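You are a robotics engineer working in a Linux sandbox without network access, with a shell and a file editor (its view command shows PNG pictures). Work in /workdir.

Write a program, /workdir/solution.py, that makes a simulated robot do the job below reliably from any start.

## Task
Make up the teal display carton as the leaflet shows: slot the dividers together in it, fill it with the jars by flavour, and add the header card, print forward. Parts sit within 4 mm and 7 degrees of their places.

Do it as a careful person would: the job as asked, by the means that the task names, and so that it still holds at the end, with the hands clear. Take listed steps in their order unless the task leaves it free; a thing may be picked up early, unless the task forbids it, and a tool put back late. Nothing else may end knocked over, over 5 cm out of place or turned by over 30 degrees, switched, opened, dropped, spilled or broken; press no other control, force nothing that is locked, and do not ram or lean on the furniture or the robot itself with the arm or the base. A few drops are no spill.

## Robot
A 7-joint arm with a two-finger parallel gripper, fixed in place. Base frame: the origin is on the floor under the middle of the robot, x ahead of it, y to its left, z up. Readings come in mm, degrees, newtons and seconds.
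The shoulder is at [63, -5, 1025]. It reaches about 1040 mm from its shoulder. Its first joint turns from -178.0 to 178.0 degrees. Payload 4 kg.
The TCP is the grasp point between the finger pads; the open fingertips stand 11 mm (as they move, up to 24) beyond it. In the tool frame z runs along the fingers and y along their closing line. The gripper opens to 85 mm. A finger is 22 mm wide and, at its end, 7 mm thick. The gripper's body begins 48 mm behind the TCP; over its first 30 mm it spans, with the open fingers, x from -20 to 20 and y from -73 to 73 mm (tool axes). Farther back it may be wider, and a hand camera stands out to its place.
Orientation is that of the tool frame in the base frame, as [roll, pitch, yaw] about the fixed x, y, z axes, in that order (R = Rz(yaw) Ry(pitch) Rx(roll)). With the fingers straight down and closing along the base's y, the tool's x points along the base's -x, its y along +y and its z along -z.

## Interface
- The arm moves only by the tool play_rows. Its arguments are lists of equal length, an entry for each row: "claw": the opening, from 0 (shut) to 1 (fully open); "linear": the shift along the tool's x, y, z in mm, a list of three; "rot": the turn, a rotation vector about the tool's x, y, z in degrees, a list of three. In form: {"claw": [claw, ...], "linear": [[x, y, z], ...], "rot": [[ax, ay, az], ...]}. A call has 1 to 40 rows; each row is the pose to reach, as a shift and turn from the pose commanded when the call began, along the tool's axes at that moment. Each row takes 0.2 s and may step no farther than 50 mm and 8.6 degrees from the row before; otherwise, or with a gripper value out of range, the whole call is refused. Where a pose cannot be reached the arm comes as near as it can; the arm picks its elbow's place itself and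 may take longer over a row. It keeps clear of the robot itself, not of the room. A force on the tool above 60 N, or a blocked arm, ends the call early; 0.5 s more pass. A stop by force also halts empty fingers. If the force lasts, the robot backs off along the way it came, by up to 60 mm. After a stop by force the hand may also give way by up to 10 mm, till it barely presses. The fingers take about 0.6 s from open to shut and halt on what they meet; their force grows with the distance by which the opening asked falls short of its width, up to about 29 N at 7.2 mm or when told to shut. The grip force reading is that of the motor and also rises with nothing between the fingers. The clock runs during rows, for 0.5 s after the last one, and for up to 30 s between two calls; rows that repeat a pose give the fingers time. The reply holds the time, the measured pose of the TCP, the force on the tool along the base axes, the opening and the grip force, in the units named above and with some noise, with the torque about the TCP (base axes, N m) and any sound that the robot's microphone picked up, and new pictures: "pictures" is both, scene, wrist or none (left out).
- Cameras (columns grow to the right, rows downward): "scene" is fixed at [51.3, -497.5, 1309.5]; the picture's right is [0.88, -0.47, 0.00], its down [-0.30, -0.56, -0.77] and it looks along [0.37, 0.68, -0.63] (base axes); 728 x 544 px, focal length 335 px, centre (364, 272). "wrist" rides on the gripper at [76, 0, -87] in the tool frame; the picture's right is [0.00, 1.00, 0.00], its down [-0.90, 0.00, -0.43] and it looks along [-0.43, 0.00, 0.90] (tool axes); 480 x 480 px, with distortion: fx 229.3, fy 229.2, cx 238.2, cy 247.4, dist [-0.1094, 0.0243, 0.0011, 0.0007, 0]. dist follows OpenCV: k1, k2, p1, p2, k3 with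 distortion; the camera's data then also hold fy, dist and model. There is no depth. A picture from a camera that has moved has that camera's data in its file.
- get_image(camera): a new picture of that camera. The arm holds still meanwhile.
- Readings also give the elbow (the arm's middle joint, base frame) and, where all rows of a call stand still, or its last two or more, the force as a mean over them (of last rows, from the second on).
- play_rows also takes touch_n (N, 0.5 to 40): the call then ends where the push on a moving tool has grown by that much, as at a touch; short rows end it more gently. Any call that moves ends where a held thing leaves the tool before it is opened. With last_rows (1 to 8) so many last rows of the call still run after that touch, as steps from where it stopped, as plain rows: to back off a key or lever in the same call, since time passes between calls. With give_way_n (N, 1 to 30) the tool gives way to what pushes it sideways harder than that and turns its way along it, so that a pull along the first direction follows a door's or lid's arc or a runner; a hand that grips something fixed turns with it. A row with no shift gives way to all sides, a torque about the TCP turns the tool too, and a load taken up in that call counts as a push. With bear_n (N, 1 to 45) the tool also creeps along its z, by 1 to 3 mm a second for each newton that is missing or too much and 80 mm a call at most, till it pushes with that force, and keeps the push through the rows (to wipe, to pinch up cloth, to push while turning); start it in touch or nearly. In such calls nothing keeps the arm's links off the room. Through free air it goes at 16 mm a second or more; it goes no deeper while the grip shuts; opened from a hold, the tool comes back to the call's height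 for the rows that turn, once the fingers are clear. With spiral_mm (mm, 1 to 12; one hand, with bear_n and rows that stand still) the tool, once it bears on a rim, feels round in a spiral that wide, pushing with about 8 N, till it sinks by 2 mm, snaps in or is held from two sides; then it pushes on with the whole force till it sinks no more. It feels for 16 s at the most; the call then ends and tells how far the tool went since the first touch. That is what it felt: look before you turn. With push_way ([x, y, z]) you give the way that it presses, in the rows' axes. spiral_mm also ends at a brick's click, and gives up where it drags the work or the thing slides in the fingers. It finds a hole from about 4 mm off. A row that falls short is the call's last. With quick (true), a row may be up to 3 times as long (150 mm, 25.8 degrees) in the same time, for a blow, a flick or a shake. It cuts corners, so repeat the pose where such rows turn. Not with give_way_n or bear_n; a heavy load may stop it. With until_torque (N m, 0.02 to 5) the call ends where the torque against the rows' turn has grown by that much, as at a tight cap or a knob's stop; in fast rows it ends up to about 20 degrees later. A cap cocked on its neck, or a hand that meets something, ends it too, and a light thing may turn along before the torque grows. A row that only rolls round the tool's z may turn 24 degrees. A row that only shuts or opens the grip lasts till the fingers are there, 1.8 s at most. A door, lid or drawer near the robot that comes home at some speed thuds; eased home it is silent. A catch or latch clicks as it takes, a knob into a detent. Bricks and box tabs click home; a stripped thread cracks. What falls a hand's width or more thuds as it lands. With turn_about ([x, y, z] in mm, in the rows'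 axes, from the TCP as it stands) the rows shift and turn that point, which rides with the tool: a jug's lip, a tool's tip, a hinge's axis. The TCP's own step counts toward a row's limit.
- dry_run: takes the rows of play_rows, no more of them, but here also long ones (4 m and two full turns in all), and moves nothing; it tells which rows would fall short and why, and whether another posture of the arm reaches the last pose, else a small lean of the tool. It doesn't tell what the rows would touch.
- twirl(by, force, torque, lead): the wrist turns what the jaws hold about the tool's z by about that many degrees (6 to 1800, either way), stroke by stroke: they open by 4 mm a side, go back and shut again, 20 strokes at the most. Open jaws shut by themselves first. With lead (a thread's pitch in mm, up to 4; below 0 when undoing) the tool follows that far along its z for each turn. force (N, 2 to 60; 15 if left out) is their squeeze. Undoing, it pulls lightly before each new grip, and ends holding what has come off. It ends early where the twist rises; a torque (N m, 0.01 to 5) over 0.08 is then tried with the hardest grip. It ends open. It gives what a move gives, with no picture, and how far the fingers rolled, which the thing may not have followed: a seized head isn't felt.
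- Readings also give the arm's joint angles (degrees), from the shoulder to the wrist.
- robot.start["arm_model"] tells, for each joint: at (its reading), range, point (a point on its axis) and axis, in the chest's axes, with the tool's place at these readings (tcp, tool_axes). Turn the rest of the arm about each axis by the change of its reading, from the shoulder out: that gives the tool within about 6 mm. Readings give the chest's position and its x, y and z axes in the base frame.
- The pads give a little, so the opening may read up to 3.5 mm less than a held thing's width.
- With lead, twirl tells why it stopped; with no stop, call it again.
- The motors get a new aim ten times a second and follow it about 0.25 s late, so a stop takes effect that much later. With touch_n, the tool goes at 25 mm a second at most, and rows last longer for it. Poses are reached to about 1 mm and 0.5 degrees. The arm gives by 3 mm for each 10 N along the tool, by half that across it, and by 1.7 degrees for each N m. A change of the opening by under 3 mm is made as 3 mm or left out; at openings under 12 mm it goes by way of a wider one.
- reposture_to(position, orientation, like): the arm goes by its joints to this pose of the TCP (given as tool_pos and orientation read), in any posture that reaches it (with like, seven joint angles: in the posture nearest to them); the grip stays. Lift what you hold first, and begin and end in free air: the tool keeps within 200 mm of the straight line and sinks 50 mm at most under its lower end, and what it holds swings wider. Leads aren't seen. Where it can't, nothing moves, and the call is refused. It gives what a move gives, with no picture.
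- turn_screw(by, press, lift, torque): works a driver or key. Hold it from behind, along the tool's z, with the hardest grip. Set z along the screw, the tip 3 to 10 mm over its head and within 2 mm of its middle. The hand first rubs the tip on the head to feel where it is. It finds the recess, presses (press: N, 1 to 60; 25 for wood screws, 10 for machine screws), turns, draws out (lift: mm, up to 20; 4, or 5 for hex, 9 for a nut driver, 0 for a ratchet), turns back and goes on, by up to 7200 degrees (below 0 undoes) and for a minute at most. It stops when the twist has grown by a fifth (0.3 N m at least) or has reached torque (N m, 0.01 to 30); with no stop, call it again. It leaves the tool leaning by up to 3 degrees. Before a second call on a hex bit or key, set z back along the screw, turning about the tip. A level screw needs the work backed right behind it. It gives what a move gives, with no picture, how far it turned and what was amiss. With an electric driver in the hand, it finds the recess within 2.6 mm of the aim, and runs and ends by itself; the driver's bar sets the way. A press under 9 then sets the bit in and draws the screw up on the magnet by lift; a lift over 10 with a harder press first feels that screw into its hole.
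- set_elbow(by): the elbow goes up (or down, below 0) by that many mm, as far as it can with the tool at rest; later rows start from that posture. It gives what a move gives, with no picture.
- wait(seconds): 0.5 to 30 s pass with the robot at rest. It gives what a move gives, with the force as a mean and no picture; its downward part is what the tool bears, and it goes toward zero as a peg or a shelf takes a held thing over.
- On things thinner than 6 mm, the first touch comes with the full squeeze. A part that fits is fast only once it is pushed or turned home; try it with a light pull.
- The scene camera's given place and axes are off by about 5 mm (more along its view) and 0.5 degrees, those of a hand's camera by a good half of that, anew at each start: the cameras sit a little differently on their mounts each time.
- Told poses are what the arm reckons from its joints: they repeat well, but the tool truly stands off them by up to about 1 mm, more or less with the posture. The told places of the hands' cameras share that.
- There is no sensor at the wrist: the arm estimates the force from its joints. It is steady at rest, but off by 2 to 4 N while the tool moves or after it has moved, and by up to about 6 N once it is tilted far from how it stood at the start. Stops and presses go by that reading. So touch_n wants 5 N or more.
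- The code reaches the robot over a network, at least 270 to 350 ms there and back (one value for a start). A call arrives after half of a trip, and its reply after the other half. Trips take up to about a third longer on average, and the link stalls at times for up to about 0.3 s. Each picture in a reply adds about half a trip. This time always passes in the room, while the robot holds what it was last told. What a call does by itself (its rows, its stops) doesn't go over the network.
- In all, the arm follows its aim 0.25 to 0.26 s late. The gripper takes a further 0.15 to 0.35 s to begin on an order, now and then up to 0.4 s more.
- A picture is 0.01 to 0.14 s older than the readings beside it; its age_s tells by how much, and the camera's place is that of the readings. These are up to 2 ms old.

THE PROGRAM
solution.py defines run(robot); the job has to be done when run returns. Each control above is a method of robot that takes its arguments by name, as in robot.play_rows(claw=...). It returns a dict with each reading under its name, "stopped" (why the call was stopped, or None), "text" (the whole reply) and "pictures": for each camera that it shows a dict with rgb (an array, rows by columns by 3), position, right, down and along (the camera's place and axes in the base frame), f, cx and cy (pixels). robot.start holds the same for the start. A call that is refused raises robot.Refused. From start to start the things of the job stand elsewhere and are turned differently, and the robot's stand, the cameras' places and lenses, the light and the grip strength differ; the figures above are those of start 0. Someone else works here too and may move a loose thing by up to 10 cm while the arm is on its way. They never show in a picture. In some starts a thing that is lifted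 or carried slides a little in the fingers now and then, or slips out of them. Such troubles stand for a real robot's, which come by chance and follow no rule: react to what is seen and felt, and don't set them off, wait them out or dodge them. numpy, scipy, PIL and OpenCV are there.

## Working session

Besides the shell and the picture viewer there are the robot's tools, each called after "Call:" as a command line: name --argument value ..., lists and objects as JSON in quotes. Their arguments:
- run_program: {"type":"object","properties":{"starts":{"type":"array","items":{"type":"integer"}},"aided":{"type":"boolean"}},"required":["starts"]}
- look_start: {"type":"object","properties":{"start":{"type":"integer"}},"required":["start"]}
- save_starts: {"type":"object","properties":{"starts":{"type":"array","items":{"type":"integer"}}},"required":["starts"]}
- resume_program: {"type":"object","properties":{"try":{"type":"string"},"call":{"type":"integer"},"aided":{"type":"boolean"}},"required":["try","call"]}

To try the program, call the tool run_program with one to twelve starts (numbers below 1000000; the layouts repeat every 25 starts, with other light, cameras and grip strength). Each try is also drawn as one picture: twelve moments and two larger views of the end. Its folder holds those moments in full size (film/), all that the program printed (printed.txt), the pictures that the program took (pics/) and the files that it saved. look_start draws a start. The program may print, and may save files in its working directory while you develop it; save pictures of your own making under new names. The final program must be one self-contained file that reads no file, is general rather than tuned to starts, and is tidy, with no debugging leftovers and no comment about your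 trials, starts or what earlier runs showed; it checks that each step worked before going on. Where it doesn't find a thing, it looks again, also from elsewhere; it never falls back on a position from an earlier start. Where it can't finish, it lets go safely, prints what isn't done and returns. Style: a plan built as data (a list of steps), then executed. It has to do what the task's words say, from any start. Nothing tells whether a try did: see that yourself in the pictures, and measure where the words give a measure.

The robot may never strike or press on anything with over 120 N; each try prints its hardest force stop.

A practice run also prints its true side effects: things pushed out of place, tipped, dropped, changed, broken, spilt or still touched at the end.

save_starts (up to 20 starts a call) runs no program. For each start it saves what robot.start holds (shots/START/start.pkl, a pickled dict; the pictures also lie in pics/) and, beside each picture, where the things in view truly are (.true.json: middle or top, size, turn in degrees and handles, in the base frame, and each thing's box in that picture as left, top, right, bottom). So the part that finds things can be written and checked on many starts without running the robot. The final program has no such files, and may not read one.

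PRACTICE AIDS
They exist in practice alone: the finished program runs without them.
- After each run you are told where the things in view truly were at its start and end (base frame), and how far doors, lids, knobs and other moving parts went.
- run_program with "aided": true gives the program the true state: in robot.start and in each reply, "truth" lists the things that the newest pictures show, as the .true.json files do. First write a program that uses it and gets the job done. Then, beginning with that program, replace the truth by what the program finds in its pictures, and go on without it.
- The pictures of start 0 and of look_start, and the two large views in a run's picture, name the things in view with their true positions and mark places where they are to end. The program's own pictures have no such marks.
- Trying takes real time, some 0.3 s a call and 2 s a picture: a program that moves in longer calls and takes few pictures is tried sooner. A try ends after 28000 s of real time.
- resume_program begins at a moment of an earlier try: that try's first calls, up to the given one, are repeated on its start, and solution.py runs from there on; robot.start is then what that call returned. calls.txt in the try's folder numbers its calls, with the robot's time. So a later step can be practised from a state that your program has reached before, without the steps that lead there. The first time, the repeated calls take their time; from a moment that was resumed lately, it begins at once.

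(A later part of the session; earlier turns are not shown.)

```bash
cd /workdir && ls && wc -l src/* && cat src/a_geometry.py src/b_things.py
```

```text
build.py
dev
pics
runs
shots
solution.py
src
src_v1
start0
  114 src/a_geometry.py
  125 src/b_things.py
  442 src/c_vision.py
  177 src/d_arm.py
  147 src/e_planning.py
  210 src/f_looking.py
  356 src/g_packing.py
   48 src/z_debug.py
 1619 total
"""Makes up the drink mix display: dividers, jars by flavour, header card.

Lengths are in mm and angles in degrees.  A pose is a 4 x 4 matrix.  The frame of
a thing has its origin in the middle of its foot, x to its right, y to its back.
"""
import itertools
from dataclasses import dataclass, field, replace

import cv2
import numpy as np
from scipy.ndimage import gaussian_filter1d, maximum_filter
from scipy.optimize import least_squares
from scipy.spatial.transform import Rotation


# ----------------------------------------------------------------- geometry

X, Y, Z = np.eye(3)


def wrap(angle):
    return (angle + 180.0) % 360.0 - 180.0


def unit(v):
    return v / np.maximum(np.linalg.norm(v, axis=-1, keepdims=True), 1e-9)


def heading(angle):
    a = np.radians(angle)
    return np.stack([np.cos(a), np.sin(a), np.zeros_like(a)], -1)


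def bearing(v):
    return float(np.degrees(np.arctan2(v[1], v[0])))


def pose(place=(0, 0, 0), yaw=0.0, tilt=0.0, lean=0.0):
    """A frame turned about z, then leant about its x, then with its x tilted up."""
    (ca, ct, cl), (sa, st, sl) = (f(np.radians([yaw, tilt, lean])) for f in (np.cos, np.sin))
    frame = np.eye(4)
    frame[:3, :3] = (np.array([[ca, -sa, 0], [sa, ca, 0], [0, 0, 1]])
                     @ np.array([[1, 0, 0], [0, cl, -sl], [0, sl, cl]])
                     @ np.array([[ct, 0, -st], [0, 1, 0], [st, 0, ct]]))
    frame[:3, 3] = place
    return frame


def angles(frame):
    """The yaw, tilt and lean of a frame."""
    yaw, lean, dip = Rotation.from_matrix(frame[:3, :3]).as_euler("ZXY", degrees=True)
    return np.array([yaw, -dip, lean])


def origin(frame):
    return frame[:3, 3]


def yaw_of(frame):
    return bearing(frame[:3, 0])


def inverse(frame):
    return np.linalg.inv(frame)


def apply(frame, points):
    return np.asarray(points, float) @ frame[:3, :3].T + origin(frame)


def raised(frame, height):
    return pose(Z * height) @ frame


def turn_of(frame):
    return Rotation.from_matrix(frame[:3, :3]).as_rotvec(degrees=True)


def twist(shift, turn):
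    frame = pose(shift)
    frame[:3, :3] = Rotation.from_rotvec(turn, degrees=True).as_matrix()
    return frame


def gap(a, b):
    """The distance and the angle between two poses."""
    step = inverse(a) @ b
    return np.linalg.norm(origin(step)), np.linalg.norm(turn_of(step))


@dataclass(eq=False)
class Solid:
    """A box standing on its frame's origin, with its upright edges rounded."""
    frame: np.ndarray
    size: tuple
    rounding: float = 0.0

    def distance(self, points):
        half = np.array(self.size) / 2
        local = np.abs((points - origin(self.frame)) @ self.frame[:3, :3] - Z * half[2]) - half
        x, y, z = local[..., 0] + self.rounding, local[..., 1] + self.rounding, local[..., 2]
        side = np.hypot(np.maximum(x, 0), np.maximum(y, 0)) + np.minimum(np.maximum(x, y), 0) - self.rounding
        return np.hypot(np.maximum(side, 0), np.maximum(z, 0)) + np.minimum(np.maximum(side, z), 0)


def clearance(points, solids, ample=30.0):
    """The least distance between points and solids, as far as it is less than ample."""
    least = ample
    for solid in solids:
        low = points[points[:, 2] < origin(solid.frame)[2] + solid.size[2] + ample]
        least = solid.distance(low).min(initial=least)
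    return least


# --------------------------------------------------------- things and plan

TABLE = 740.0                   # nominal height of the table top
CARTON = (186.0, 184.0, 54.0)
CARTON_FLOOR = 4.0
CELL = 57.0                     # pitch of the cells
GRID_Y = -4.0                   # middle of the cells in the carton
INSIDE = 84.0                   # half the width of the carton's inside
HEADER_Y = 86.0                 # the slot in the back wall
SLOT = 4.0                      # width of grooves and slots
BLOCK = (100.0, 200.0, 22.0)    # the slotted block that holds the cards
BLOCK_PITCH, BLOCK_FLOOR = 41.0, 6.0
JAR = (50.0, 50.0, 84.0)
LID_RADIUS = 24.0
CARDS = {"brown": (178.0, 3.0, 50.0), "white": (166.0, 3.0, 50.0), "header": (160.0, 3.0, 150.0)}
KIT = ("brown", "brown", "white", "white", "header")    # in the block, front to back
LID_HUES = {"orange": 38.0, "lemon": 57.0, "guava": 123.0}


def block_slot(index):
    return pose((0, (index - 2) * BLOCK_PITCH, BLOCK_FLOOR))


def leaning(seat, lean):
    """A card's frame in the block, leant about the middle of its slot."""
    middle = Z * (BLOCK[2] - BLOCK_FLOOR) / 2
    return seat @ pose(middle, lean=lean) @ pose(-middle)


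def upright(seat):
    return leaning(seat, -angles(seat)[2])


@dataclass(eq=False)
class Part:
    """A card or a jar, with its frame in whatever holds it: the block, the carton, the hand or the table."""
    kind: str
    seat: np.ndarray

    @property
    def size(self):
        return CARDS.get(self.kind, JAR)

    @property
    def name(self):
        return f"{self.kind} {'card' if self.kind in CARDS else 'jar'}"

    def solid(self, holder=np.eye(4)):
        return Solid(holder @ self.seat, self.size, 0.0 if self.kind in CARDS else JAR[0] / 2)


@dataclass
class Step:
    """A line of the plan: what it says, the Packer's method that does it and the part as it ends in the carton."""
    text: str
    action: str
    part: Part = None


def packed(kind, x, y, yaw=0.0):
    return Part(kind, pose((x, y, CARTON_FLOOR), yaw))


ROWS = {"back": GRID_Y + CELL, "middle": GRID_Y, "front": GRID_Y - CELL}
COLUMNS = {"orange": -CELL, "lemon": 0.0, "guava": CELL}
SPARE_SLOTS = [block_slot(0), block_slot(1)]
HEADER = packed("header", 0, HEADER_Y)

PLAN = [
    Step("find the carton", "measure_carton"),
    Step("find the cards and the jars", "survey"),
    Step("slot in the back brown divider", "add_card", packed("brown", 0, GRID_Y + CELL / 2)),
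    Step("slot in the front brown divider", "add_card", packed("brown", 0, GRID_Y - CELL / 2)),
    Step("bring the header within reach", "draw_block"),
    Step("slot in the left white divider", "add_card", packed("white", -CELL / 2, GRID_Y, 90)),
    Step("set the header aside to make room for the hand", "set_header_aside"),
    Step("slot in the right white divider", "add_card", packed("white", CELL / 2, GRID_Y, 90)),
    *(Step(f"put the {flavour} jar in the {row} row", "add_jar", packed(flavour, x, y))
      for row, y in ROWS.items() for flavour, x in COLUMNS.items()),
    Step("check the jars", "check_display"),
    Step("bring the header's slot within reach", "draw_carton"),
    Step("add the header card, print forward", "add_card", HEADER),
    Step("put the carton back", "return_carton"),
    Step("check the display", "check_display"),
]


@dataclass
class Bench:
    """Where the things were last seen."""
    carton: np.ndarray = None
    block: np.ndarray = None
    stock: list = field(default_factory=lambda: [Part(kind, block_slot(k)) for k, kind in enumerate(KIT)])
    jars: list = field(default_factory=list)
    contents: list = field(default_factory=list)

    @property
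    def table(self):
        return TABLE if self.carton is None else origin(self.carton)[2]

    def card(self, kind):
        """The foremost card of a kind in the block."""
        return min((card for card in self.stock if card.kind == kind), key=lambda card: origin(card.seat)[1])

    def empty_slots(self):
        return [slot for slot in map(block_slot, range(len(KIT)))
                if all(gap(slot, card.seat)[0] > BLOCK_PITCH / 2 for card in self.stock)]

    def parts(self, without=None):
        groups = ((self.carton, self.contents), (self.block, self.stock), (np.eye(4), self.jars))
        return [part.solid(holder) for holder, parts in groups if holder is not None
                for part in parts if part is not without]

    def walls(self):
        wide, deep, tall = CARTON
        side, back, front = wide / 2 - INSIDE, deep / 2 - GRID_Y - INSIDE, deep / 2 + GRID_Y - INSIDE
        return [Solid(self.carton @ pose((x, y, 0)), (*size, tall)) for x, y, size in (
            ((side - wide) / 2, 0, (side, deep)), ((wide - side) / 2, 0, (side, deep)),
            (0, (deep - back) / 2, (wide, back)), (0, (front - deep) / 2, (wide, front)))]

    def solids(self, without=None):
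        return (self.parts(without) + ([] if self.carton is None else self.walls())
                + ([] if self.block is None else [Solid(self.block, BLOCK)]))
```

```bash
cd /workdir && cat src/c_vision.py
```

```text
# ------------------------------------------------------------------- vision

class View:
    """A picture with its camera.  The opening is given for the hand's camera only."""

    def __init__(self, picture, opening=None, correction=np.eye(4)):
        self.rgb = np.asarray(picture["rgb"], np.float32)
        self.focal = np.array([picture["f"], picture.get("fy", picture["f"])])
        self.centre = np.array([picture["cx"], picture["cy"]])
        self.distortion = np.array(picture.get("dist", np.zeros(5)), float)
        self.told = pose(picture["position"])
        axes = np.column_stack([picture["right"], picture["down"], picture["along"]])
        self.told[:3, :3] = Rotation.from_matrix(axes).as_matrix()
        self.frame = self.told @ correction
        self.opening = opening

    @property
    def eye(self):
        return origin(self.frame)

    def project(self, points):
        local = (points - self.eye) @ self.frame[:3, :3]
        x, y = (np.clip(local[..., k] / np.maximum(local[..., 2], 1e-3), -4, 4) for k in (0, 1))
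        k1, k2, p1, p2, k3 = self.distortion
        r = x * x + y * y
        gain = 1 + r * (k1 + r * (k2 + r * k3))
        bent = [x * gain + 2 * p1 * x * y + p2 * (r + 2 * x * x), y * gain + 2 * p2 * x * y + p1 * (r + 2 * y * y)]
        return np.stack(bent, -1) * self.focal + self.centre

    def shows(self, pixels):
        """Which pixels are in the picture and clear of the gripper."""
        rows, columns = self.rgb.shape[:2]
        inside = ((pixels > 5) & (pixels < (columns - 6, rows - 6))).all(-1)
        if self.opening is None:
            return inside
        x, y = np.moveaxis((pixels - self.centre) / self.focal, -1, 0)
        off_finger = np.maximum(np.abs(np.abs(x) - (self.opening / 2 + 4) / 122) - 0.11, 0)
        return inside & (y < np.minimum(0.06 + 1.5 * off_finger, 0.2 + 0.3 * off_finger))

    def colours(self, pixels):
        flat = pixels.reshape(len(pixels), -1, 2).astype(np.float32)
        found = cv2.remap(self.rgb, flat, None, cv2.INTER_LINEAR, borderMode=cv2.BORDER_REPLICATE)
        return found.reshape(pixels.shape[:-1] + (3,))

    def measure(self, points, quality):
        """A quality of the colour seen at each point; NaN where it is out of sight."""
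        pixels = self.project(points)
        return np.where(self.shows(pixels), quality(self.colours(pixels)), np.nan)

    def hidden(self, points, solids, margin=0.0):
        rays = points[:, None] + unit(self.eye - points)[:, None] * np.arange(3, 200, 2.5)[:, None]
        covered = np.zeros(len(points), bool)
        for solid in solids:
            covered |= solid.distance(rays).min(1) < margin
        return covered


def ramp(value, low, high):
    return np.clip((value - low) / (high - low), 0, 1)


def hsv(rgb):
    flat = cv2.cvtColor(np.asarray(rgb, np.float32).reshape(-1, 1, 3) / 255, cv2.COLOR_RGB2HSV)
    return np.moveaxis(flat.reshape(np.shape(rgb)), -1, 0)


def teal(rgb):
    hue, saturation, value = hsv(rgb)
    return ramp(np.abs(hue - 180), 30, 20) * ramp(saturation, 0.2, 0.4) * ramp(value, 0.03, 0.08)


def yellow(rgb):
    hue, saturation, value = hsv(rgb)
    return ramp(np.abs(hue - 64), 20, 13) * ramp(saturation, 0.35, 0.55) * ramp(value, 0.1, 0.2)


def white(rgb):
    _, saturation, value = hsv(rgb)
    return ramp(saturation, 0.3, 0.15) * ramp(value, 0.2, 0.4)


def mean_seen(values, missing=0.0):
    """The mean over the first axis that leaves out NaN."""
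    count = np.isfinite(values).sum(0)
    return np.where(count > 0, np.nansum(values, 0) / np.maximum(count, 1), missing)


class Chart:
    """A square grid over the table, on which patterns are searched for."""

    def __init__(self, middle, span, step):
        ticks = np.arange(-span, span + step, step)
        self.step = step
        self.points = np.stack(np.meshgrid(middle[0] + ticks, middle[1] + ticks, [0.0], indexing="ij"), -1)[:, :, 0]

    def layer(self, views, quality, height, shift=0.0):
        return np.array([view.measure(self.points + Z * height + shift, quality) for view in views], np.float32)

    def shifted(self, layer, offset):
        shift = np.float32([[1, 0, -offset[1] / self.step], [0, 1, -offset[0] / self.step]])
        return cv2.warpAffine(layer, shift, layer.shape[::-1])

    def search(self, probes, yaws):
        """The best score, place and yaw for probes given as (layer, points, weight)."""
        best = (-np.inf, None, None)
        probes = [(np.float32(layer * weight / len(points)), points) for layer, points, weight in probes]
        for yaw in yaws:
            right, back = heading(yaw), heading(yaw + 90)
            score = sum(self.shifted(layer, x * right + y * back) for layer, points in probes for x, y in points)
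            if score.max() > best[0]:
                best = (score.max(), self.points[np.unravel_index(score.argmax(), score.shape)], yaw)
        return best


# How red, green and blue change when an edge is crossed in its outward direction.
DARKER, LIGHTER, LESS_RED, LESS_TEAL = (-0.33, -0.33, -0.33), (0.33, 0.33, 0.33), (-1, 0, 0), (0, -0.4, -0.6)
OFF_TEAL, OFF_WHITE, OFF_YELLOW = (0.8, -0.2, -0.2), (0.8, 0.0, -0.8), (0.0, -0.3, 0.8)


def edge(start, end, outward, change, count):
    """Samples of a straight edge, as rows of point, half stretch, outward direction and change of colour."""
    start, run = np.array(start, float), np.subtract(end, start)
    points = start + (np.arange(count)[:, None] + 0.5) / count * run
    stretch = unit(run) * min(3.0, 0.4 * np.linalg.norm(run) / count)
    return np.hstack([points, np.tile(np.concatenate([stretch, outward, change]), (count, 1))])


def peak(slope, offsets, reach):
    """Where each row of slopes peaks within reach, and how high."""
    rows = np.arange(len(slope))
    top = np.where(np.abs(offsets) <= reach, slope, -np.inf).argmax(1)
    before, at, after = (slope[rows, top + k] for k in (-1, 0, 1))
    shift = np.clip(0.5 * (before - after) / np.minimum(before - 2 * at + after, -1e-6), -1, 1)
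    return offsets[top] + shift * (offsets[1] - offsets[0]), np.where((at >= before) & (at >= after), at, 0)


class Trace:
    """The places where a view shows the sampled edges of a thing, within reach pixels of where they should be."""

    def __init__(self, view, frame, edges, reach):
        points = apply(frame, edges[:, :3])
        pixels = view.project(points)
        along = view.project(points + edges[:, 3:6] @ frame[:3, :3].T) - pixels
        outward = view.project(points + edges[:, 6:9] @ frame[:3, :3].T) - pixels
        normals = unit(along[:, ::-1] * (1, -1))
        normals *= np.sign((normals * outward).sum(1, keepdims=True))
        offsets = np.arange(-reach - 2, reach + 2.1, 0.25)
        grid = (pixels[:, None, None] + offsets[:, None, None] * normals[:, None, None]
                + np.linspace(-1, 1, 5)[:, None] * along[:, None, None])
        profiles = (view.colours(grid).mean(2) * edges[:, None, 9:]).sum(-1)
        found, strength = peak(4 * gaussian_filter1d(profiles, 2.0, order=1), offsets, reach)
        shown = view.shows(pixels)
        good = shown & (strength > 4)
        self.view, self.expected = view, shown.sum()
        self.points, self.normals = edges[good, :3], normals[good]
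        self.pixels = (pixels + found[:, None] * normals)[good]

    def misses(self, frame):
        return ((self.view.project(apply(frame, self.points)) - self.pixels) * self.normals).sum(1)


def fit_edges(sights, place, spread, reaches):
    """Fits parameters, which start at zero, so that edges lie where the views show them.

    A sight is a view with edge samples; place(parameters) gives a frame for each.
    Returns the parameters and, for each sight, how many samples agree and how many should.
    """
    values = np.zeros(len(spread))
    for reach in reaches:
        traces = [Trace(view, frame, edges, reach) for (view, edges), frame in zip(sights, place(values))]

        def misses(trial):
            found = np.concatenate([trace.misses(frame) for trace, frame in zip(traces, place(trial))])
            soft = reach / 5
            return np.concatenate([np.sign(found) * soft * np.sqrt(np.log1p((found / soft) ** 2)), trial / spread])

        values = least_squares(misses, values, x_scale=spread, max_nfev=25).x
    agreed = [(np.abs(trace.misses(frame)) < 0.9).sum() for trace, frame in zip(traces, place(values))]
    return values, np.array(agreed), np.array([trace.expected for trace in traces])


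@dataclass(order=True)
class Fit:
    """A frame found in pictures, and the share of the thing's edges that agree with it."""
    share: float
    frame: np.ndarray = field(default=None, compare=False)


def in_sight(view, frame, edges, solids, margin=0.0):
    """The edge samples that no solid hides; the first is kept so that there always is one."""
    keep = ~view.hidden(apply(frame, edges[:, :3]), solids, margin)
    keep[0] = True
    return edges[keep]


def spot_carton(view):
    """Roughly where a view shows a teal patch of the carton's size within the arm's reach."""
    chart = Chart((0, 0), 1150, 10)
    patch = mean_seen(chart.layer([view], teal, TABLE + CARTON[2] / 2))
    distance = np.linalg.norm(chart.points, axis=-1)
    inside = list(itertools.product((-60, -30, 0, 30, 60), repeat=2))
    around = 190 * heading(np.arange(0, 360, 20))[:, :2]
    score, place, _ = chart.search([(patch * (distance > 200) * (distance < 1000), inside, 1), (patch, around, -1)], [0])
    return place if score > 0.3 else None


def search_carton(view, near, table):
    """The carton's frame, up to quarter turns, from its outline."""
    chart = Chart(near, 270, 3)
    rim, foot = (chart.layer([view], teal, height)[0] for height in (table + CARTON[2], table))

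    def square(half):
        return [p for s in (-half, half) for t in np.linspace(-85, 85, 7) for p in ((s, t), (t, s))]

    probes = [(np.nan_to_num(rim - 0.4), square(89), 1), (np.nan_to_num(0.4 - np.fmin(rim, foot)), square(97), 1)]
    score, place, yaw = chart.search(probes, np.arange(0, 90, 2))
    return pose(place + Z * table, yaw) if score > 0.3 else None


def carton_edges(eye):
    """The edges of the carton's rim, for an eye given in the carton's frame."""
    (wide, deep), top = np.array(CARTON[:2]) / 2, CARTON[2]
    found = []
    for s in (-1, 1):
        found.append(edge((s * wide, 4 - deep, top), (s * wide, deep - 4, top), s * X,
                          OFF_TEAL if s * eye[0] < wide else DARKER, 24))
        found.append(edge((4 - wide, s * deep, top), (wide - 4, s * deep, top), s * Y,
                          OFF_TEAL if s * eye[1] < deep else DARKER, 24))
        slot = HEADER_Y + s * SLOT / 2
        found.append(edge((-76, slot, top), (76, slot, top), -s * Y, DARKER, 12))
        for k in (-1, 0, 1):
            x, y = k * CELL, GRID_Y + k * CELL
            found.append(edge((s * INSIDE, y - 22, top), (s * INSIDE, y + 22, top), -s * X, DARKER, 3))
            found.append(edge((x - 22, GRID_Y + s * INSIDE, top), (x + 22, GRID_Y + s * INSIDE, top), -s * Y, DARKER, 3))
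        for row, side in itertools.product((-1, 1), repeat=2):
            y = GRID_Y + (row * CELL + side * SLOT) / 2
            found.append(edge((s * (INSIDE + 1.5), y, top), (s * (INSIDE + 5), y, top), -side * Y, LESS_TEAL, 2))
    return np.vstack(found)


def carton_sight(view, carton, solids=()):
    return view, in_sight(view, carton, carton_edges(apply(inverse(carton), view.eye)), solids, 3.0)


def fit_carton(view, carton, solids, reaches=(8, 4, 2), rise=0.01):
    """The share of the carton's edges that agree with a view, and its frame refined in that view."""
    def place(v):
        return [carton @ pose(v[:3], v[3])]

    spread = np.array([reaches[0], reaches[0], rise, reaches[0] / 2])
    values, agreed, expected = fit_edges([carton_sight(view, carton, solids)], place, spread, reaches)
    dbg('fit_carton', values, agreed, expected)  #dbg
    return Fit(agreed[0] / max(expected[0], 16), place(values)[0])


def face_carton(views, carton):
    """The quarter turn of a frame that puts the header's slot at the back, and by how much it stands out."""
    scores = []
    for quarter in range(4):
        frame, dips = carton @ pose(yaw=90 * quarter), []
        lines = apply(frame, [[(x, y, CARTON[2]) for y in np.arange(80, 92.1, 0.5)] for x in np.arange(-72, 73, 6)])
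        for view in views:
            light = view.measure(lines, lambda rgb: rgb[..., 1] + 5)
            light = light[np.isfinite(light).all(1)]
            walls = np.minimum(light[:, :9].max(1), light[:, 16:22].max(1))
            dips.extend(1 - light[:, 9:16].min(1) / walls)
        scores.append(np.median(dips) if len(dips) > 5 else 0.0)
    return carton @ pose(yaw=90 * int(np.argmax(scores))), np.diff(np.sort(scores))[-1]


def calibrate(views, carton):
    """How the hand's camera truly sits on its mount, and the carton's frame, from views of the empty carton."""
    def place(v):
        for view in views:
            view.frame = view.told @ twist(v[4:7], v[7:])
        return [carton @ pose(v[:3], v[3])] * len(views)

    sights = [carton_sight(view, carton) for view in views]
    values, agreed, expected = fit_edges(sights, place, np.array([10, 10, 5, 5, 4, 4, 6, 0.5, 0.5, 0.5]), (9, 5, 3, 2))
    return twist(values[4:7], values[7:]), place(values)[0], agreed / np.maximum(expected, 40)


def search_block(views, near, table, stock, yaws):
    """Roughly the frame of the block, from the header's print and the white dividers in it."""
    chart = Chart(near, 520, 5)

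    def common(quality, height):
        """Where views agree on a colour; a card that one of them shows edge on is but a thin line."""
        layers = np.nan_to_num([chart.layer(views, quality, table + height, shift) for shift in 2.2 * heading(np.arange(0, 360, 72))])
        best, second = np.sort(layers.max(0), 0)[:-3:-1]
        return best * (0.3 + 0.7 * second)

    def along(kind, places, back=0.0):
        return [origin(card.seat)[:2] + (x, back) for card in stock if card.kind == kind for x in places]

    face, ends = (-70, -45, -15, 15, 45, 70), (-95, 95)
    print_, band, strips = common(yellow, 108), common(teal, 126), common(white, 52)
    probes = [(print_, along("header", face, -4), 1.5), (print_, along("header", ends), -0.5),
              (band, along("header", face, -5), 1.0), (band, along("header", ends), -0.5),
              (strips, along("white", face), 1.0), (strips, along("white", ends), -0.5),
              (strips, along("brown", face), -0.5)]
    score, place, yaw = chart.search([probe for probe in probes if probe[1]], yaws)
    return pose(place + Z * table, yaw) if score > 0.7 else None


def card_edges(kind, eye):
    """The top and the ends of an upright card, for an eye given in the card's frame."""
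    length, thick, top = CARDS[kind]
    front = np.sign(eye[1]) or 1.0
    found = []
    for s in (-1, 1):
        if s == front or kind != "brown":
            found.append(edge((6 - length / 2, s * thick / 2, top), (length / 2 - 6, s * thick / 2, top),
                              s * Y, DARKER, 14))
        x, y = s * length / 2, thick / 2 * (front if s * eye[0] < length / 2 else -front)
        if abs(eye[1]) < 0.12 * (eye[2] - top):
            continue
        if kind == "header":
            found.append(edge((x, y, 20), (x, y, 105), s * X, OFF_YELLOW, 8))
            found.append(edge((x, y, 115), (x, y, top - 5), s * X, OFF_TEAL, 4))
        else:
            found.append(edge((x, y, 15), (x, y, top - 5), s * X, OFF_WHITE if kind == "white" else LIGHTER, 5))
    return np.vstack(found)


def fit_card(view, card, solids=()):
    """How well a view shows the top edge of an upright card, and how that edge is shifted sideways and turned."""
    length, thick, top = card.size
    change = DARKER if card.size == CARDS["header"] else LESS_RED
    edges = np.vstack([edge((10 - length / 2, s * thick / 2, top), (length / 2 - 10, s * thick / 2, top),
                            s * Y, change, 50) for s in (-1, 1)])
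    (shift, turn), agreed, expected = fit_edges([(view, in_sight(view, card.frame, edges, solids))],
                                                lambda v: [card.frame @ pose(Y * v[0], v[1])], np.array([2.0, 0.5]), (4, 2))
    dbg('fit_card', shift, turn, agreed, expected)  #dbg
    return Fit(agreed[0] / max(expected[0], 16), pose(Y * shift, turn))


def print_shown(view, header):
    """Whether a view shows the yellow print on the front of the header."""
    points = apply(header, [(x, -1.5, z) for x in range(-70, 71, 10) for z in (92, 98, 104)])
    return mean_seen(view.measure(points, yellow)) > 0.3


def search_lean(views, block, seat):
    """The header's frame in the block, leant so that the white top edge and the teal band under it are met."""
    def score(trial):
        def seen(quality, y, z):
            points = apply(block @ trial, [(x, y, z) for x in range(-70, 71, 5)])
            return mean_seen(np.concatenate([view.measure(points, quality) for view in views]))
        top = CARDS["header"][2]
        return seen(white, 0, top) + seen(teal, -1.5, top - 5) - seen(teal, 4, top)

    return max((leaning(upright(seat), lean) for lean in np.arange(-6, 6.1, 0.25)), key=score)


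def fit_block(views, block, cards, solids):
    """The block's frame, the frames of its cards and the share of each card's edges that agree.

    Each card may slide along its slot and lean in it.
    """
    starts = [search_lean(views[:1], block, card.seat) if card.kind == "header" else upright(card.seat) for card in cards]

    def seats(v):
        return [leaning(seat @ pose(X * slide), lean) for seat, (slide, lean) in zip(starts, v[3:].reshape(-1, 2))]

    def base(v):
        return block @ pose((v[0], v[1], 0), v[2])

    bodies = [Solid(block @ seat, card.size) for card, seat in zip(cards, starts)]
    sights = [(view, in_sight(view, body.frame, card_edges(card.kind, apply(inverse(body.frame), view.eye)),
                              [other for other in bodies if other is not body] + list(solids), 1.0))
              for view in views for card, body in zip(cards, bodies)]
    spread = np.array([4, 4, 3] + [v for card in cards for v in ((2.0, 3.0) if card.kind == "header" else (0.7, 0.6))])
    values, agreed, expected = fit_edges(sights, lambda v: [base(v) @ seat for seat in seats(v)] * len(views),
                                         spread, (5, 3, 2))
    agreed, expected = (count.reshape(len(views), -1).sum(0) for count in (agreed, expected))
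    return base(values), seats(values), agreed / np.maximum(expected, 8)


def flavour_of(hue):
    flavour = min(LID_HUES, key=lambda name: abs(LID_HUES[name] - hue))
    return flavour if abs(LID_HUES[flavour] - hue) < 30 else None


def colour_cast(hues):
    """By how much the light shifts the hues of the lids."""
    misses = np.subtract.outer(hues, list(LID_HUES.values()))
    return min(range(-10, 11), key=lambda cast: np.minimum(np.abs(misses - cast).min(1), 8).sum() + abs(cast) / 20)


def search_lids(views, near, span, height):
    """Round, evenly coloured lids at a height, as (score, place, hue, saturation), the clearest first."""
    chart = Chart(near, span, 2)
    spokes = heading(np.arange(0, 360, 11.25))
    disc = cv2.getStructuringElement(cv2.MORPH_ELLIPSE, (19, 19)).astype(np.float32)
    disc /= disc.sum()
    scores, colours = [], []
    for view in views:
        pixels = view.project(chart.points + Z * height)
        flat = cv2.GaussianBlur(view.colours(pixels), (0, 0), 0.7)
        dx, dy = np.gradient(flat, axis=(0, 1))
        steep = np.sqrt((dx * dx + dy * dy).sum(-1))
        ring = 0
        for spoke in spokes[:len(spokes) // 2]:
            across = ((dx * spoke[0] + dy * spoke[1]) ** 2).sum(-1) / (steep ** 2 + 25)
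            ring = ring + sum(chart.shifted(np.float32(across), s * spoke * LID_RADIUS) for s in (-1, 1))
        rough = cv2.filter2D(np.float32(steep ** 2 / (steep ** 2 + 50)), -1, disc)
        whole = cv2.blur(np.float32(view.shows(pixels)), (25, 25)) > 0.85
        scores.append(np.where(whole, ring / len(spokes) - rough, np.nan))
        colours.append(np.where(whole[..., None], cv2.filter2D(flat, -1, disc), np.nan))
    slack = [np.where(np.isfinite(one), maximum_filter(np.nan_to_num(one), 3), np.nan) for one in scores]
    score, colour = mean_seen(np.array(slack)) + 0.05 * mean_seen(np.array(scores)), mean_seen(np.array(colours))
    peaks = np.argwhere((score == maximum_filter(score, 31)) & (score > 0.3))
    lids = [(score[i, j], chart.points[i, j] + Z * height, *hsv(colour[i, j])[:2]) for i, j in peaks if colour[i, j].max() > 50]
    return sorted(lids, key=lambda lid: -lid[0])


def fit_lid(view, middle):
    """The middle of a lid's top refined in one view, and the share of its rim that agrees."""
    def rim(v):
        return view.project(middle + (v[0], v[1], 0) + heading(np.arange(0, 360, 6.0)) * (LID_RADIUS + v[2]))

    values = np.zeros(3)
    for reach in (5, 3, 2):
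        pixels = rim(values)
        normals = unit(rim(values + Z) - pixels)
        offsets = np.arange(-reach - 3, reach + 2.1, 0.25)
        grid = (pixels[:, None, None] + offsets[:, None, None] * normals[:, None, None]
                + np.linspace(-1.5, 1.5, 4)[:, None] * (normals[:, ::-1] * (1, -1))[:, None, None])
        profiles = view.colours(grid).mean(2)
        unlike = np.linalg.norm(profiles - profiles[:, :6].mean(1, keepdims=True), axis=-1)
        found, strength = peak(4 * gaussian_filter1d(70 * np.tanh(unlike / 70), 2.0, order=1), offsets, reach)
        shown = view.shows(pixels)
        good, seen = shown & (strength > 5), pixels + found[:, None] * normals

        def misses(trial):
            return np.concatenate([((rim(trial) - seen) * normals).sum(1)[good], trial / (10, 10, 0.3)])

        values = least_squares(misses, values, loss="soft_l1", f_scale=0.5).x
    return middle + (values[0], values[1], 0), (np.abs(misses(values)[:-3]) < 1.3).sum() / max(shown.sum(), 25)
```

```bash
cd /workdir && cat src/d_arm.py src/e_planning.py
```

```text
# ---------------------------------------------------------------------- arm

# The hand's frame is the tool's turned over: x to the camera's side, z to the wrist.
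TURN_OVER = np.diag([1.0, -1.0, -1.0, 1.0])
FULL_OPEN = 85.0


class Setback(Exception):
    """A step did not work; it may be tried again after a fresh look at the bench."""


class Jam(Setback):
    """A part did not go in; it may be tried again at once."""


def fingertip(opening):
    """How far the fingertips stand beyond the TCP."""
    return np.sqrt(57.15 ** 2 - (opening / 2 - 5) ** 2) - 32.7


def strokes(corners, spacing):
    """Points along the lines from corner to corner."""
    corners = np.asarray(corners, float)
    return np.vstack([np.linspace(a, b, 2 + int(np.linalg.norm(b - a) / spacing)) for a, b in zip(corners, corners[1:])])


def box_points(low, high, spacing):
    corners = list(itertools.product(*zip(low, high)))
    return np.vstack([strokes(pair, spacing) for pair in itertools.combinations(corners, 2)
                      if np.count_nonzero(np.subtract(*pair)) == 1])


def hand_points(opening):
    """The outline of the fingers, their linkage, the camera and the wrist in the hand's frame."""
    half, tip = opening / 2, fingertip(opening)
    swing = np.radians(33.6) - np.arcsin((half - 5) / 57.15)
    knuckle = (13.5, 38.6 + 31.8 * np.cos(swing), 83.6 - 31.8 * np.sin(swing))
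    finger = strokes([(0, half, -tip), (11, half, -tip), (11, half + 7.5, -tip), (0, half + 7.5, -tip),
                      (11, half + 7.5, -tip), (11, half + 8, 32 - tip), (13.5, half + 13, 37 - tip),
                      (13.5, half + 24.5, 45 - tip), knuckle, (13.5, knuckle[1], 100)], 3)
    parts = [finger * (sx, sy, 1) for sx in (-1, 1) for sy in (-1, 1)]
    parts += [box_points(low, high, 6) for low, high in (((58, -22, 78), (104, 22, 122)), ((30, -48, 130), (85, 48, 165)),
                                                         ((-65, -18, 72), (-35, 18, 130)))]
    parts += [heading(np.arange(0, 360, 10)) * radius + Z * z
              for z, radius in ((68, 36), (85, 39), (105, 39), (135, 47), (170, 47), (220, 47))]
    return np.vstack(parts)


class Arm:
    """Moves the hand to poses in the base frame and keeps the latest readings."""

    def __init__(self, robot):
        self.robot = robot
        model = robot.start["arm_model"]
        joints = np.array(model["point"] + [model["tcp"]], float)
        self.shoulder = np.array(robot.start["chest position"]) + (*joints[0, :2], joints[1, 2])
        self.upper, self.fore, self.neck = (np.linalg.norm(joints[k + 2] - joints[k]) for k in (1, 3, 5))
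        self.correction = np.eye(4)
        self.take(robot.start)
        self.aim, self.claw = self.hand, min(self.opening, FULL_OPEN)
        self.mount = inverse(self.hand) @ self.look().told

    def take(self, reply):
        self.reply, self.opening, self.push = reply, reply["opening"], reply["wrist_force"][2]
        self.hand = pose(reply["tool_pos"])
        self.hand[:3, :3] = Rotation.from_euler("xyz", reply["orientation"], degrees=True).as_matrix()
        self.hand = self.hand @ TURN_OVER
        if "wrist" in reply.get("pictures", {}):
            self.view = View(reply["pictures"]["wrist"], self.opening, self.correction)

    def azimuth(self, place):
        return bearing(place - self.shoulder)

    def wrist(self, hand):
        """The wrist's middle, from the shoulder."""
        return apply(hand, Z * self.neck) - self.shoulder

    def spare_reach(self, hand):
        return self.upper + self.fore - 11 - np.linalg.norm(self.wrist(hand))

    def strain(self, hand):
        """How awkward a pose is with the elbow up; infinite where it is out of reach."""
        spare, wrist = self.spare_reach(hand), self.wrist(hand)
        span = np.linalg.norm(wrist)
        if spare < 0 or span < 255:
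            return np.inf
        out = wrist / span
        along = (span ** 2 + self.upper ** 2 - self.fore ** 2) / (2 * span)
        elbow = out * along + unit(Z - out * out[2]) * np.sqrt(self.upper ** 2 - along ** 2)
        forearm = unit(wrist - elbow) @ hand[:3, :3]
        bend, roll = np.degrees(np.arccos(-forearm[2])), abs(bearing(forearm))
        if bend > 114 or roll > 162:
            return np.inf
        return max(0, 30 - spare) / 10 + max(0, 30 - bend) / 4 + max(0, bend - 100) / 7 + (roll / 110) ** 4

    def within_reach(self, hand):
        """The pose, drawn toward the robot as far as is needed to reach it."""
        while self.spare_reach(hand) < 0 and np.linalg.norm(self.wrist(hand)[:2]) > 300:
            hand = pose(-2 * unit(self.wrist(hand) * (1, 1, 0))) @ hand
        return hand

    def viewpoint(self, target, yaw, slant, distance):
        """The pose that shows a target clear of the fingers, along a line of sight that slants toward yaw."""
        sight = unit(self.mount[:3, :3] @ (0, -0.25, 1))
        hand = pose(yaw=yaw, tilt=slant - np.degrees(np.arcsin(sight[0])))
        return pose(target - apply(hand, origin(self.mount) + sight * distance)) @ hand

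    def line(self, start, end, step=40.0, turn=7.5):
        """Poses from start to end, turning the way that keeps the last joint off its stop."""
        ends = []
        for hand in (start, end):
            yaw, tilt, lean = angles(hand)
            outward = self.azimuth(origin(hand))
            ends.append(np.array([*origin(hand), outward + wrap(yaw - outward), tilt, lean]))
        change = ends[1] - ends[0]
        count = int(np.ceil(max(np.linalg.norm(change[:3]) / step, np.linalg.norm(change[3:]) / turn) - 1e-6))
        return [pose(v[:3], *v[3:]) for v in np.linspace(*ends, count + 1)[1:]]

    def play(self, poses, look=False, **options):
        """Goes through the poses, one a row.  Tells whether it got to the last."""
        poses = list(poses) or [self.aim]
        poses += poses[-1:] * (2 if look else 0)
        for first in range(0, len(poses), 40):
            rows = poses[first:first + 40]
            steps = [TURN_OVER @ inverse(self.aim) @ hand @ TURN_OVER for hand in rows]
            if look and first + 40 >= len(poses):
                options["pictures"] = "wrist"
            self.take(self.robot.play_rows(claw=[self.claw / FULL_OPEN] * len(rows),
                                           linear=[origin(step).tolist() for step in steps],
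                                           rot=[turn_of(step).tolist() for step in steps], **options))
            miss = inverse(rows[-1]) @ self.hand
            dbg('      miss', origin(miss), turn_of(miss))  #dbg
            if self.reply["stopped"] or np.linalg.norm(origin(miss)) > 4 or np.linalg.norm(turn_of(miss)) > 2:
                self.aim = self.hand
                return False
            self.aim = rows[-1] @ twist(0.2 * origin(miss), 0.2 * turn_of(miss))
        return True

    def move(self, goal, step=40.0, turn=7.5, **options):
        return self.play(self.line(self.aim, goal, step, turn), **options)

    def feel(self, goal, force=8.0, **options):
        """A slow move that ends at a touch."""
        return self.move(goal, step=4.0, turn=2.0, touch_n=force, **options)

    def lower(self, goal, step=4.0, force=8.0):
        """Goes over a goal and slowly down to it, ending at a touch."""
        over = raised(goal, origin(self.aim)[2] - origin(goal)[2])
        return self.play(self.line(self.aim, over, 4.0, 2.0) + [over] + self.line(over, goal, step), touch_n=force)

    def grip(self, opening, look=False):
        self.claw = opening
        self.play([self.aim] * 2, look)

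    def look(self):
        self.view = View(self.robot.get_image(camera="wrist")["pictures"]["wrist"], self.opening, self.correction)
        return self.view

    def raise_elbow(self):
        """Brings the elbow back up where it has swung far to one side."""
        out, elbow = unit(self.wrist(self.hand)), np.array(self.reply["elbow"]) - self.shoulder
        swung, up = elbow - out * (elbow @ out), unit(Z - out * out[2])
        if unit(swung) @ up < 0.8 and abs(self.reply["joint angles"][6]) < 110:
            self.take(self.robot.set_elbow(by=float(np.linalg.norm(swung) * up[2] - swung[2])))

    def face(self, azimuth):
        """Takes the ready posture: elbow up, hand high and the last joint in mid range."""
        ready = pose(self.shoulder + heading(azimuth) * 400 + Z * 65, azimuth)
        turned = Rotation.from_matrix((ready @ TURN_OVER)[:3, :3]).as_euler("xyz", degrees=True)
        try:
            self.take(self.robot.reposture_to(position=origin(ready).tolist(), orientation=turned.tolist(),
                                              like=[azimuth, 15, 0, 80, 0, 85, 0]))
            self.aim = ready if gap(ready, self.hand)[0] < 2 else self.hand
        except self.robot.Refused:
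            self.move(ready)


# ----------------------------------------------------------------- planning

CARD_OPENING, JAR_OPENING, JAR_RELEASE = 15.0, 70.0, 58.0
ENTRY = CARTON[2] - CARTON_FLOOR    # a part is so far above its seat when it meets the rim
HOVER = 22.0                        # the room left under what is carried


def outline(part):
    """Points on the edges of a part, in the frame of what holds it."""
    wide, deep, tall = part.size
    if part.kind in CARDS:
        return apply(part.seat, box_points((-wide / 2, -deep / 2, 0), (wide / 2, deep / 2, tall), 4))
    return apply(part.seat, np.vstack([heading(np.arange(0, 360, 12)) * wide / 2 + Z * z for z in (0, 25, 50, tall)]))


def plan_route(arm, goal, points, bench, step):
    """Poses that take the hand up, across and down to a goal, clear of a jar wherever one may have been put."""
    solids, floor = bench.solids(), bench.table + JAR[2]

    def room(hands):
        return clearance(np.vstack([apply(hand, points) for hand in hands]), solids)

    def through(corners, *pace):
        return [arm.within_reach(hand) for a, b in zip(corners, corners[1:]) for hand in arm.line(a, b, *pace)]

    ends = (arm.aim, goal)
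    turn, tight = gap(*ends)[1], min(room([goal]), HOVER) - 1.5
    lowest = min(origin(end)[2] for end in ends)
    if np.linalg.norm((origin(goal) - origin(arm.aim))[:2]) > 30 or turn > 20:
        lowest = max(lowest, floor + HOVER - min((points @ end[2, :3]).min() for end in ends))
    for height in lowest + np.arange(0, 300, 15):
        over = [arm.within_reach(raised(end, max(0, height - origin(end)[2]))) for end in ends]
        if room(over) < HOVER - 1 or room([goal] + through([goal, over[1]], 10, 4)) < tight:
            continue
        direct = over[:1] + arm.line(*over, 10, 4)
        middle = direct[len(direct) // 2]
        inward = -heading(arm.azimuth(origin(middle))) * np.clip(220 - arm.spare_reach(middle), 0, 100) / 100
        for detour in (60, 130) if turn > 45 else (0, 60, 130):
            corners = [over[0], arm.within_reach(pose(inward * detour) @ middle), over[1]]
            if room(over + through(corners, 12, 4)) >= HOVER - 1:
                legs = [through(leg, step) for leg in ([ends[0], over[0]], corners, [over[1], goal])]
                return [hand for leg in legs for hand in leg + leg[-1:]]
    raise Setback("no clear way for the hand")


def crowding(room, least):
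    """A cost that grows as the room falls toward the least that will do, and is infinite below."""
    return np.inf if room < least else max(0, least + 6 - room) ** 2 / 6


@dataclass(order=True)
class Grip:
    """A way to move a part: the hand's frame in the part's, and the frame in which the part ends."""
    cost: float
    hand: np.ndarray = field(default=None, compare=False)
    seat: np.ndarray = field(default=None, compare=False)


def hand_cost(arm, hand, lift, points, solids, least):
    """How awkward and how crowded it is to work at a pose and to rise from it."""
    outward = max(0, hand[:3, 2] @ heading(arm.azimuth(origin(hand))))
    cost = max(arm.strain(hand), arm.strain(raised(hand, lift))) + 15 * outward
    return cost + crowding(clearance(apply(hand, points), solids), least) if np.isfinite(cost) else cost


def card_grips(arm, bench, card):
    """The grips by which a card can be drawn out of the block."""
    length, _, tall = card.size
    frame, solids, points = bench.block @ upright(card.seat), bench.solids(card), hand_points(CARD_OPENING)
    depth = 22 if card.kind == "header" else 15
    grips = []
    for along, yaw, tilt in itertools.product(np.linspace(-0.3, 0.3, 7) * length, (0, 180), range(-28, 50, 7)):
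        grip = pose((along, 0, tall - depth), yaw, tilt) @ pose(Z * 12)
        cost = abs(along) / 15 + (tilt / 25) ** 2 + hand_cost(arm, frame @ grip, 45, points, solids, 2)
        grips.append(Grip(cost, grip))
    return sorted(grip for grip in grips if np.isfinite(grip.cost))


def card_placing(arm, holder, seats, grips, solids):
    """The best of the grips for setting a card into one of the seats of a holder."""
    points, best = hand_points(CARD_OPENING), Grip(np.inf)
    for grip, seat in itertools.product(grips, seats):
        if grip.cost < best.cost:
            cost = grip.cost + hand_cost(arm, holder @ seat @ grip.hand, 95, points, solids, 2)
            best = min(best, Grip(cost, grip.hand, seat))
    return best


def seats_of(goal):
    """A divider may go in either way round; the header may not."""
    return [goal.seat] if goal.kind == "header" else [goal.seat, goal.seat @ pose(yaw=180)]


def best_heading(arm, foot, grip, yaws, opening, solids, least):
    """The cost and the yaw of the best way to hold a jar that stands at foot."""
    points = hand_points(opening)
    solids = [solid for solid in solids if solid.distance(origin(foot) + Z * 20) < 170]
    return min((hand_cost(arm, foot @ pose(yaw=yaw) @ grip, JAR[2] + HOVER, points, solids, least), yaw) for yaw in yaws)


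def jar_hold(tilt):
    return pose(Z * (JAR[2] - 13), tilt=tilt) @ pose(Z * 8)


def jar_placing(arm, bench, goal, hold):
    """The cost and the turn of the best way to set a held jar into its cell."""
    yaws = np.arange(0, 360, 7.5) - yaw_of(hold)
    return best_heading(arm, bench.carton @ goal.seat, hold, yaws, JAR_RELEASE, bench.solids(goal), -1.5)


def jar_grip(arm, bench, jar, goal, opening):
    grips = []
    for tilt in (12, 18, 24, 30, 36):
        hold = jar_hold(tilt)
        cost, yaw = best_heading(arm, jar.seat, hold, np.arange(0, 360, 10), opening, bench.solids(jar), (opening - 60) / 3)
        grips.append(Grip(cost + jar_placing(arm, bench, goal, hold)[0] + tilt / 12, pose(yaw=yaw) @ hold))
    return min(grips)


def carton_draw(arm, bench):
    """The least pull of the carton toward the robot after which the header can be put in."""
    grips, inward = card_grips(arm, bench, bench.card("header")), -heading(arm.azimuth(origin(bench.carton)))
    costs = [(card_placing(arm, pose(inward * pull) @ bench.carton, [HEADER.seat], grips, []).cost
              + (6 + pull / 30 if pull else 0), pull) for pull in range(0, 161, 20)]
    return inward * min(costs)[1]


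def block_path(block, pull, turn):
    """The frames of the block as it is drawn toward its front and turned on the way."""
    return list(itertools.accumulate([block] + [pose((0, -pull / 12, 0), turn / 12)] * 12, np.matmul))


def block_draw(arm, bench):
    """The least pull and turn of the block after which the header can be taken out of it."""
    others = replace(bench, block=None).solids()
    points = np.vstack([outline(card) for card in bench.stock] + [box_points((-50, -100, 0), (50, 100, 22), 5)])
    least, best = min(8, clearance(apply(bench.block, points), others) - 1), (np.inf, 0, 0)
    draws = [(pull, turn) for pull in (0, 14, 26, 38) for turn in (0, -7, 7, -14, 14, -21, 21) if abs(turn) <= pull]
    for pull, turn in draws:
        effort = 5 + pull / 20 + abs(turn) / 10 if pull else 0
        path = block_path(bench.block, pull, turn)
        if effort < best[0] and clearance(np.vstack([apply(frame, points) for frame in path[::3]]), others) >= least:
            grips = card_grips(arm, replace(bench, block=path[-1]), bench.card("header"))
            best = min(best, (effort + card_placing(arm, path[-1], SPARE_SLOTS, grips, []).cost, pull, turn))
    return best[1:]
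```

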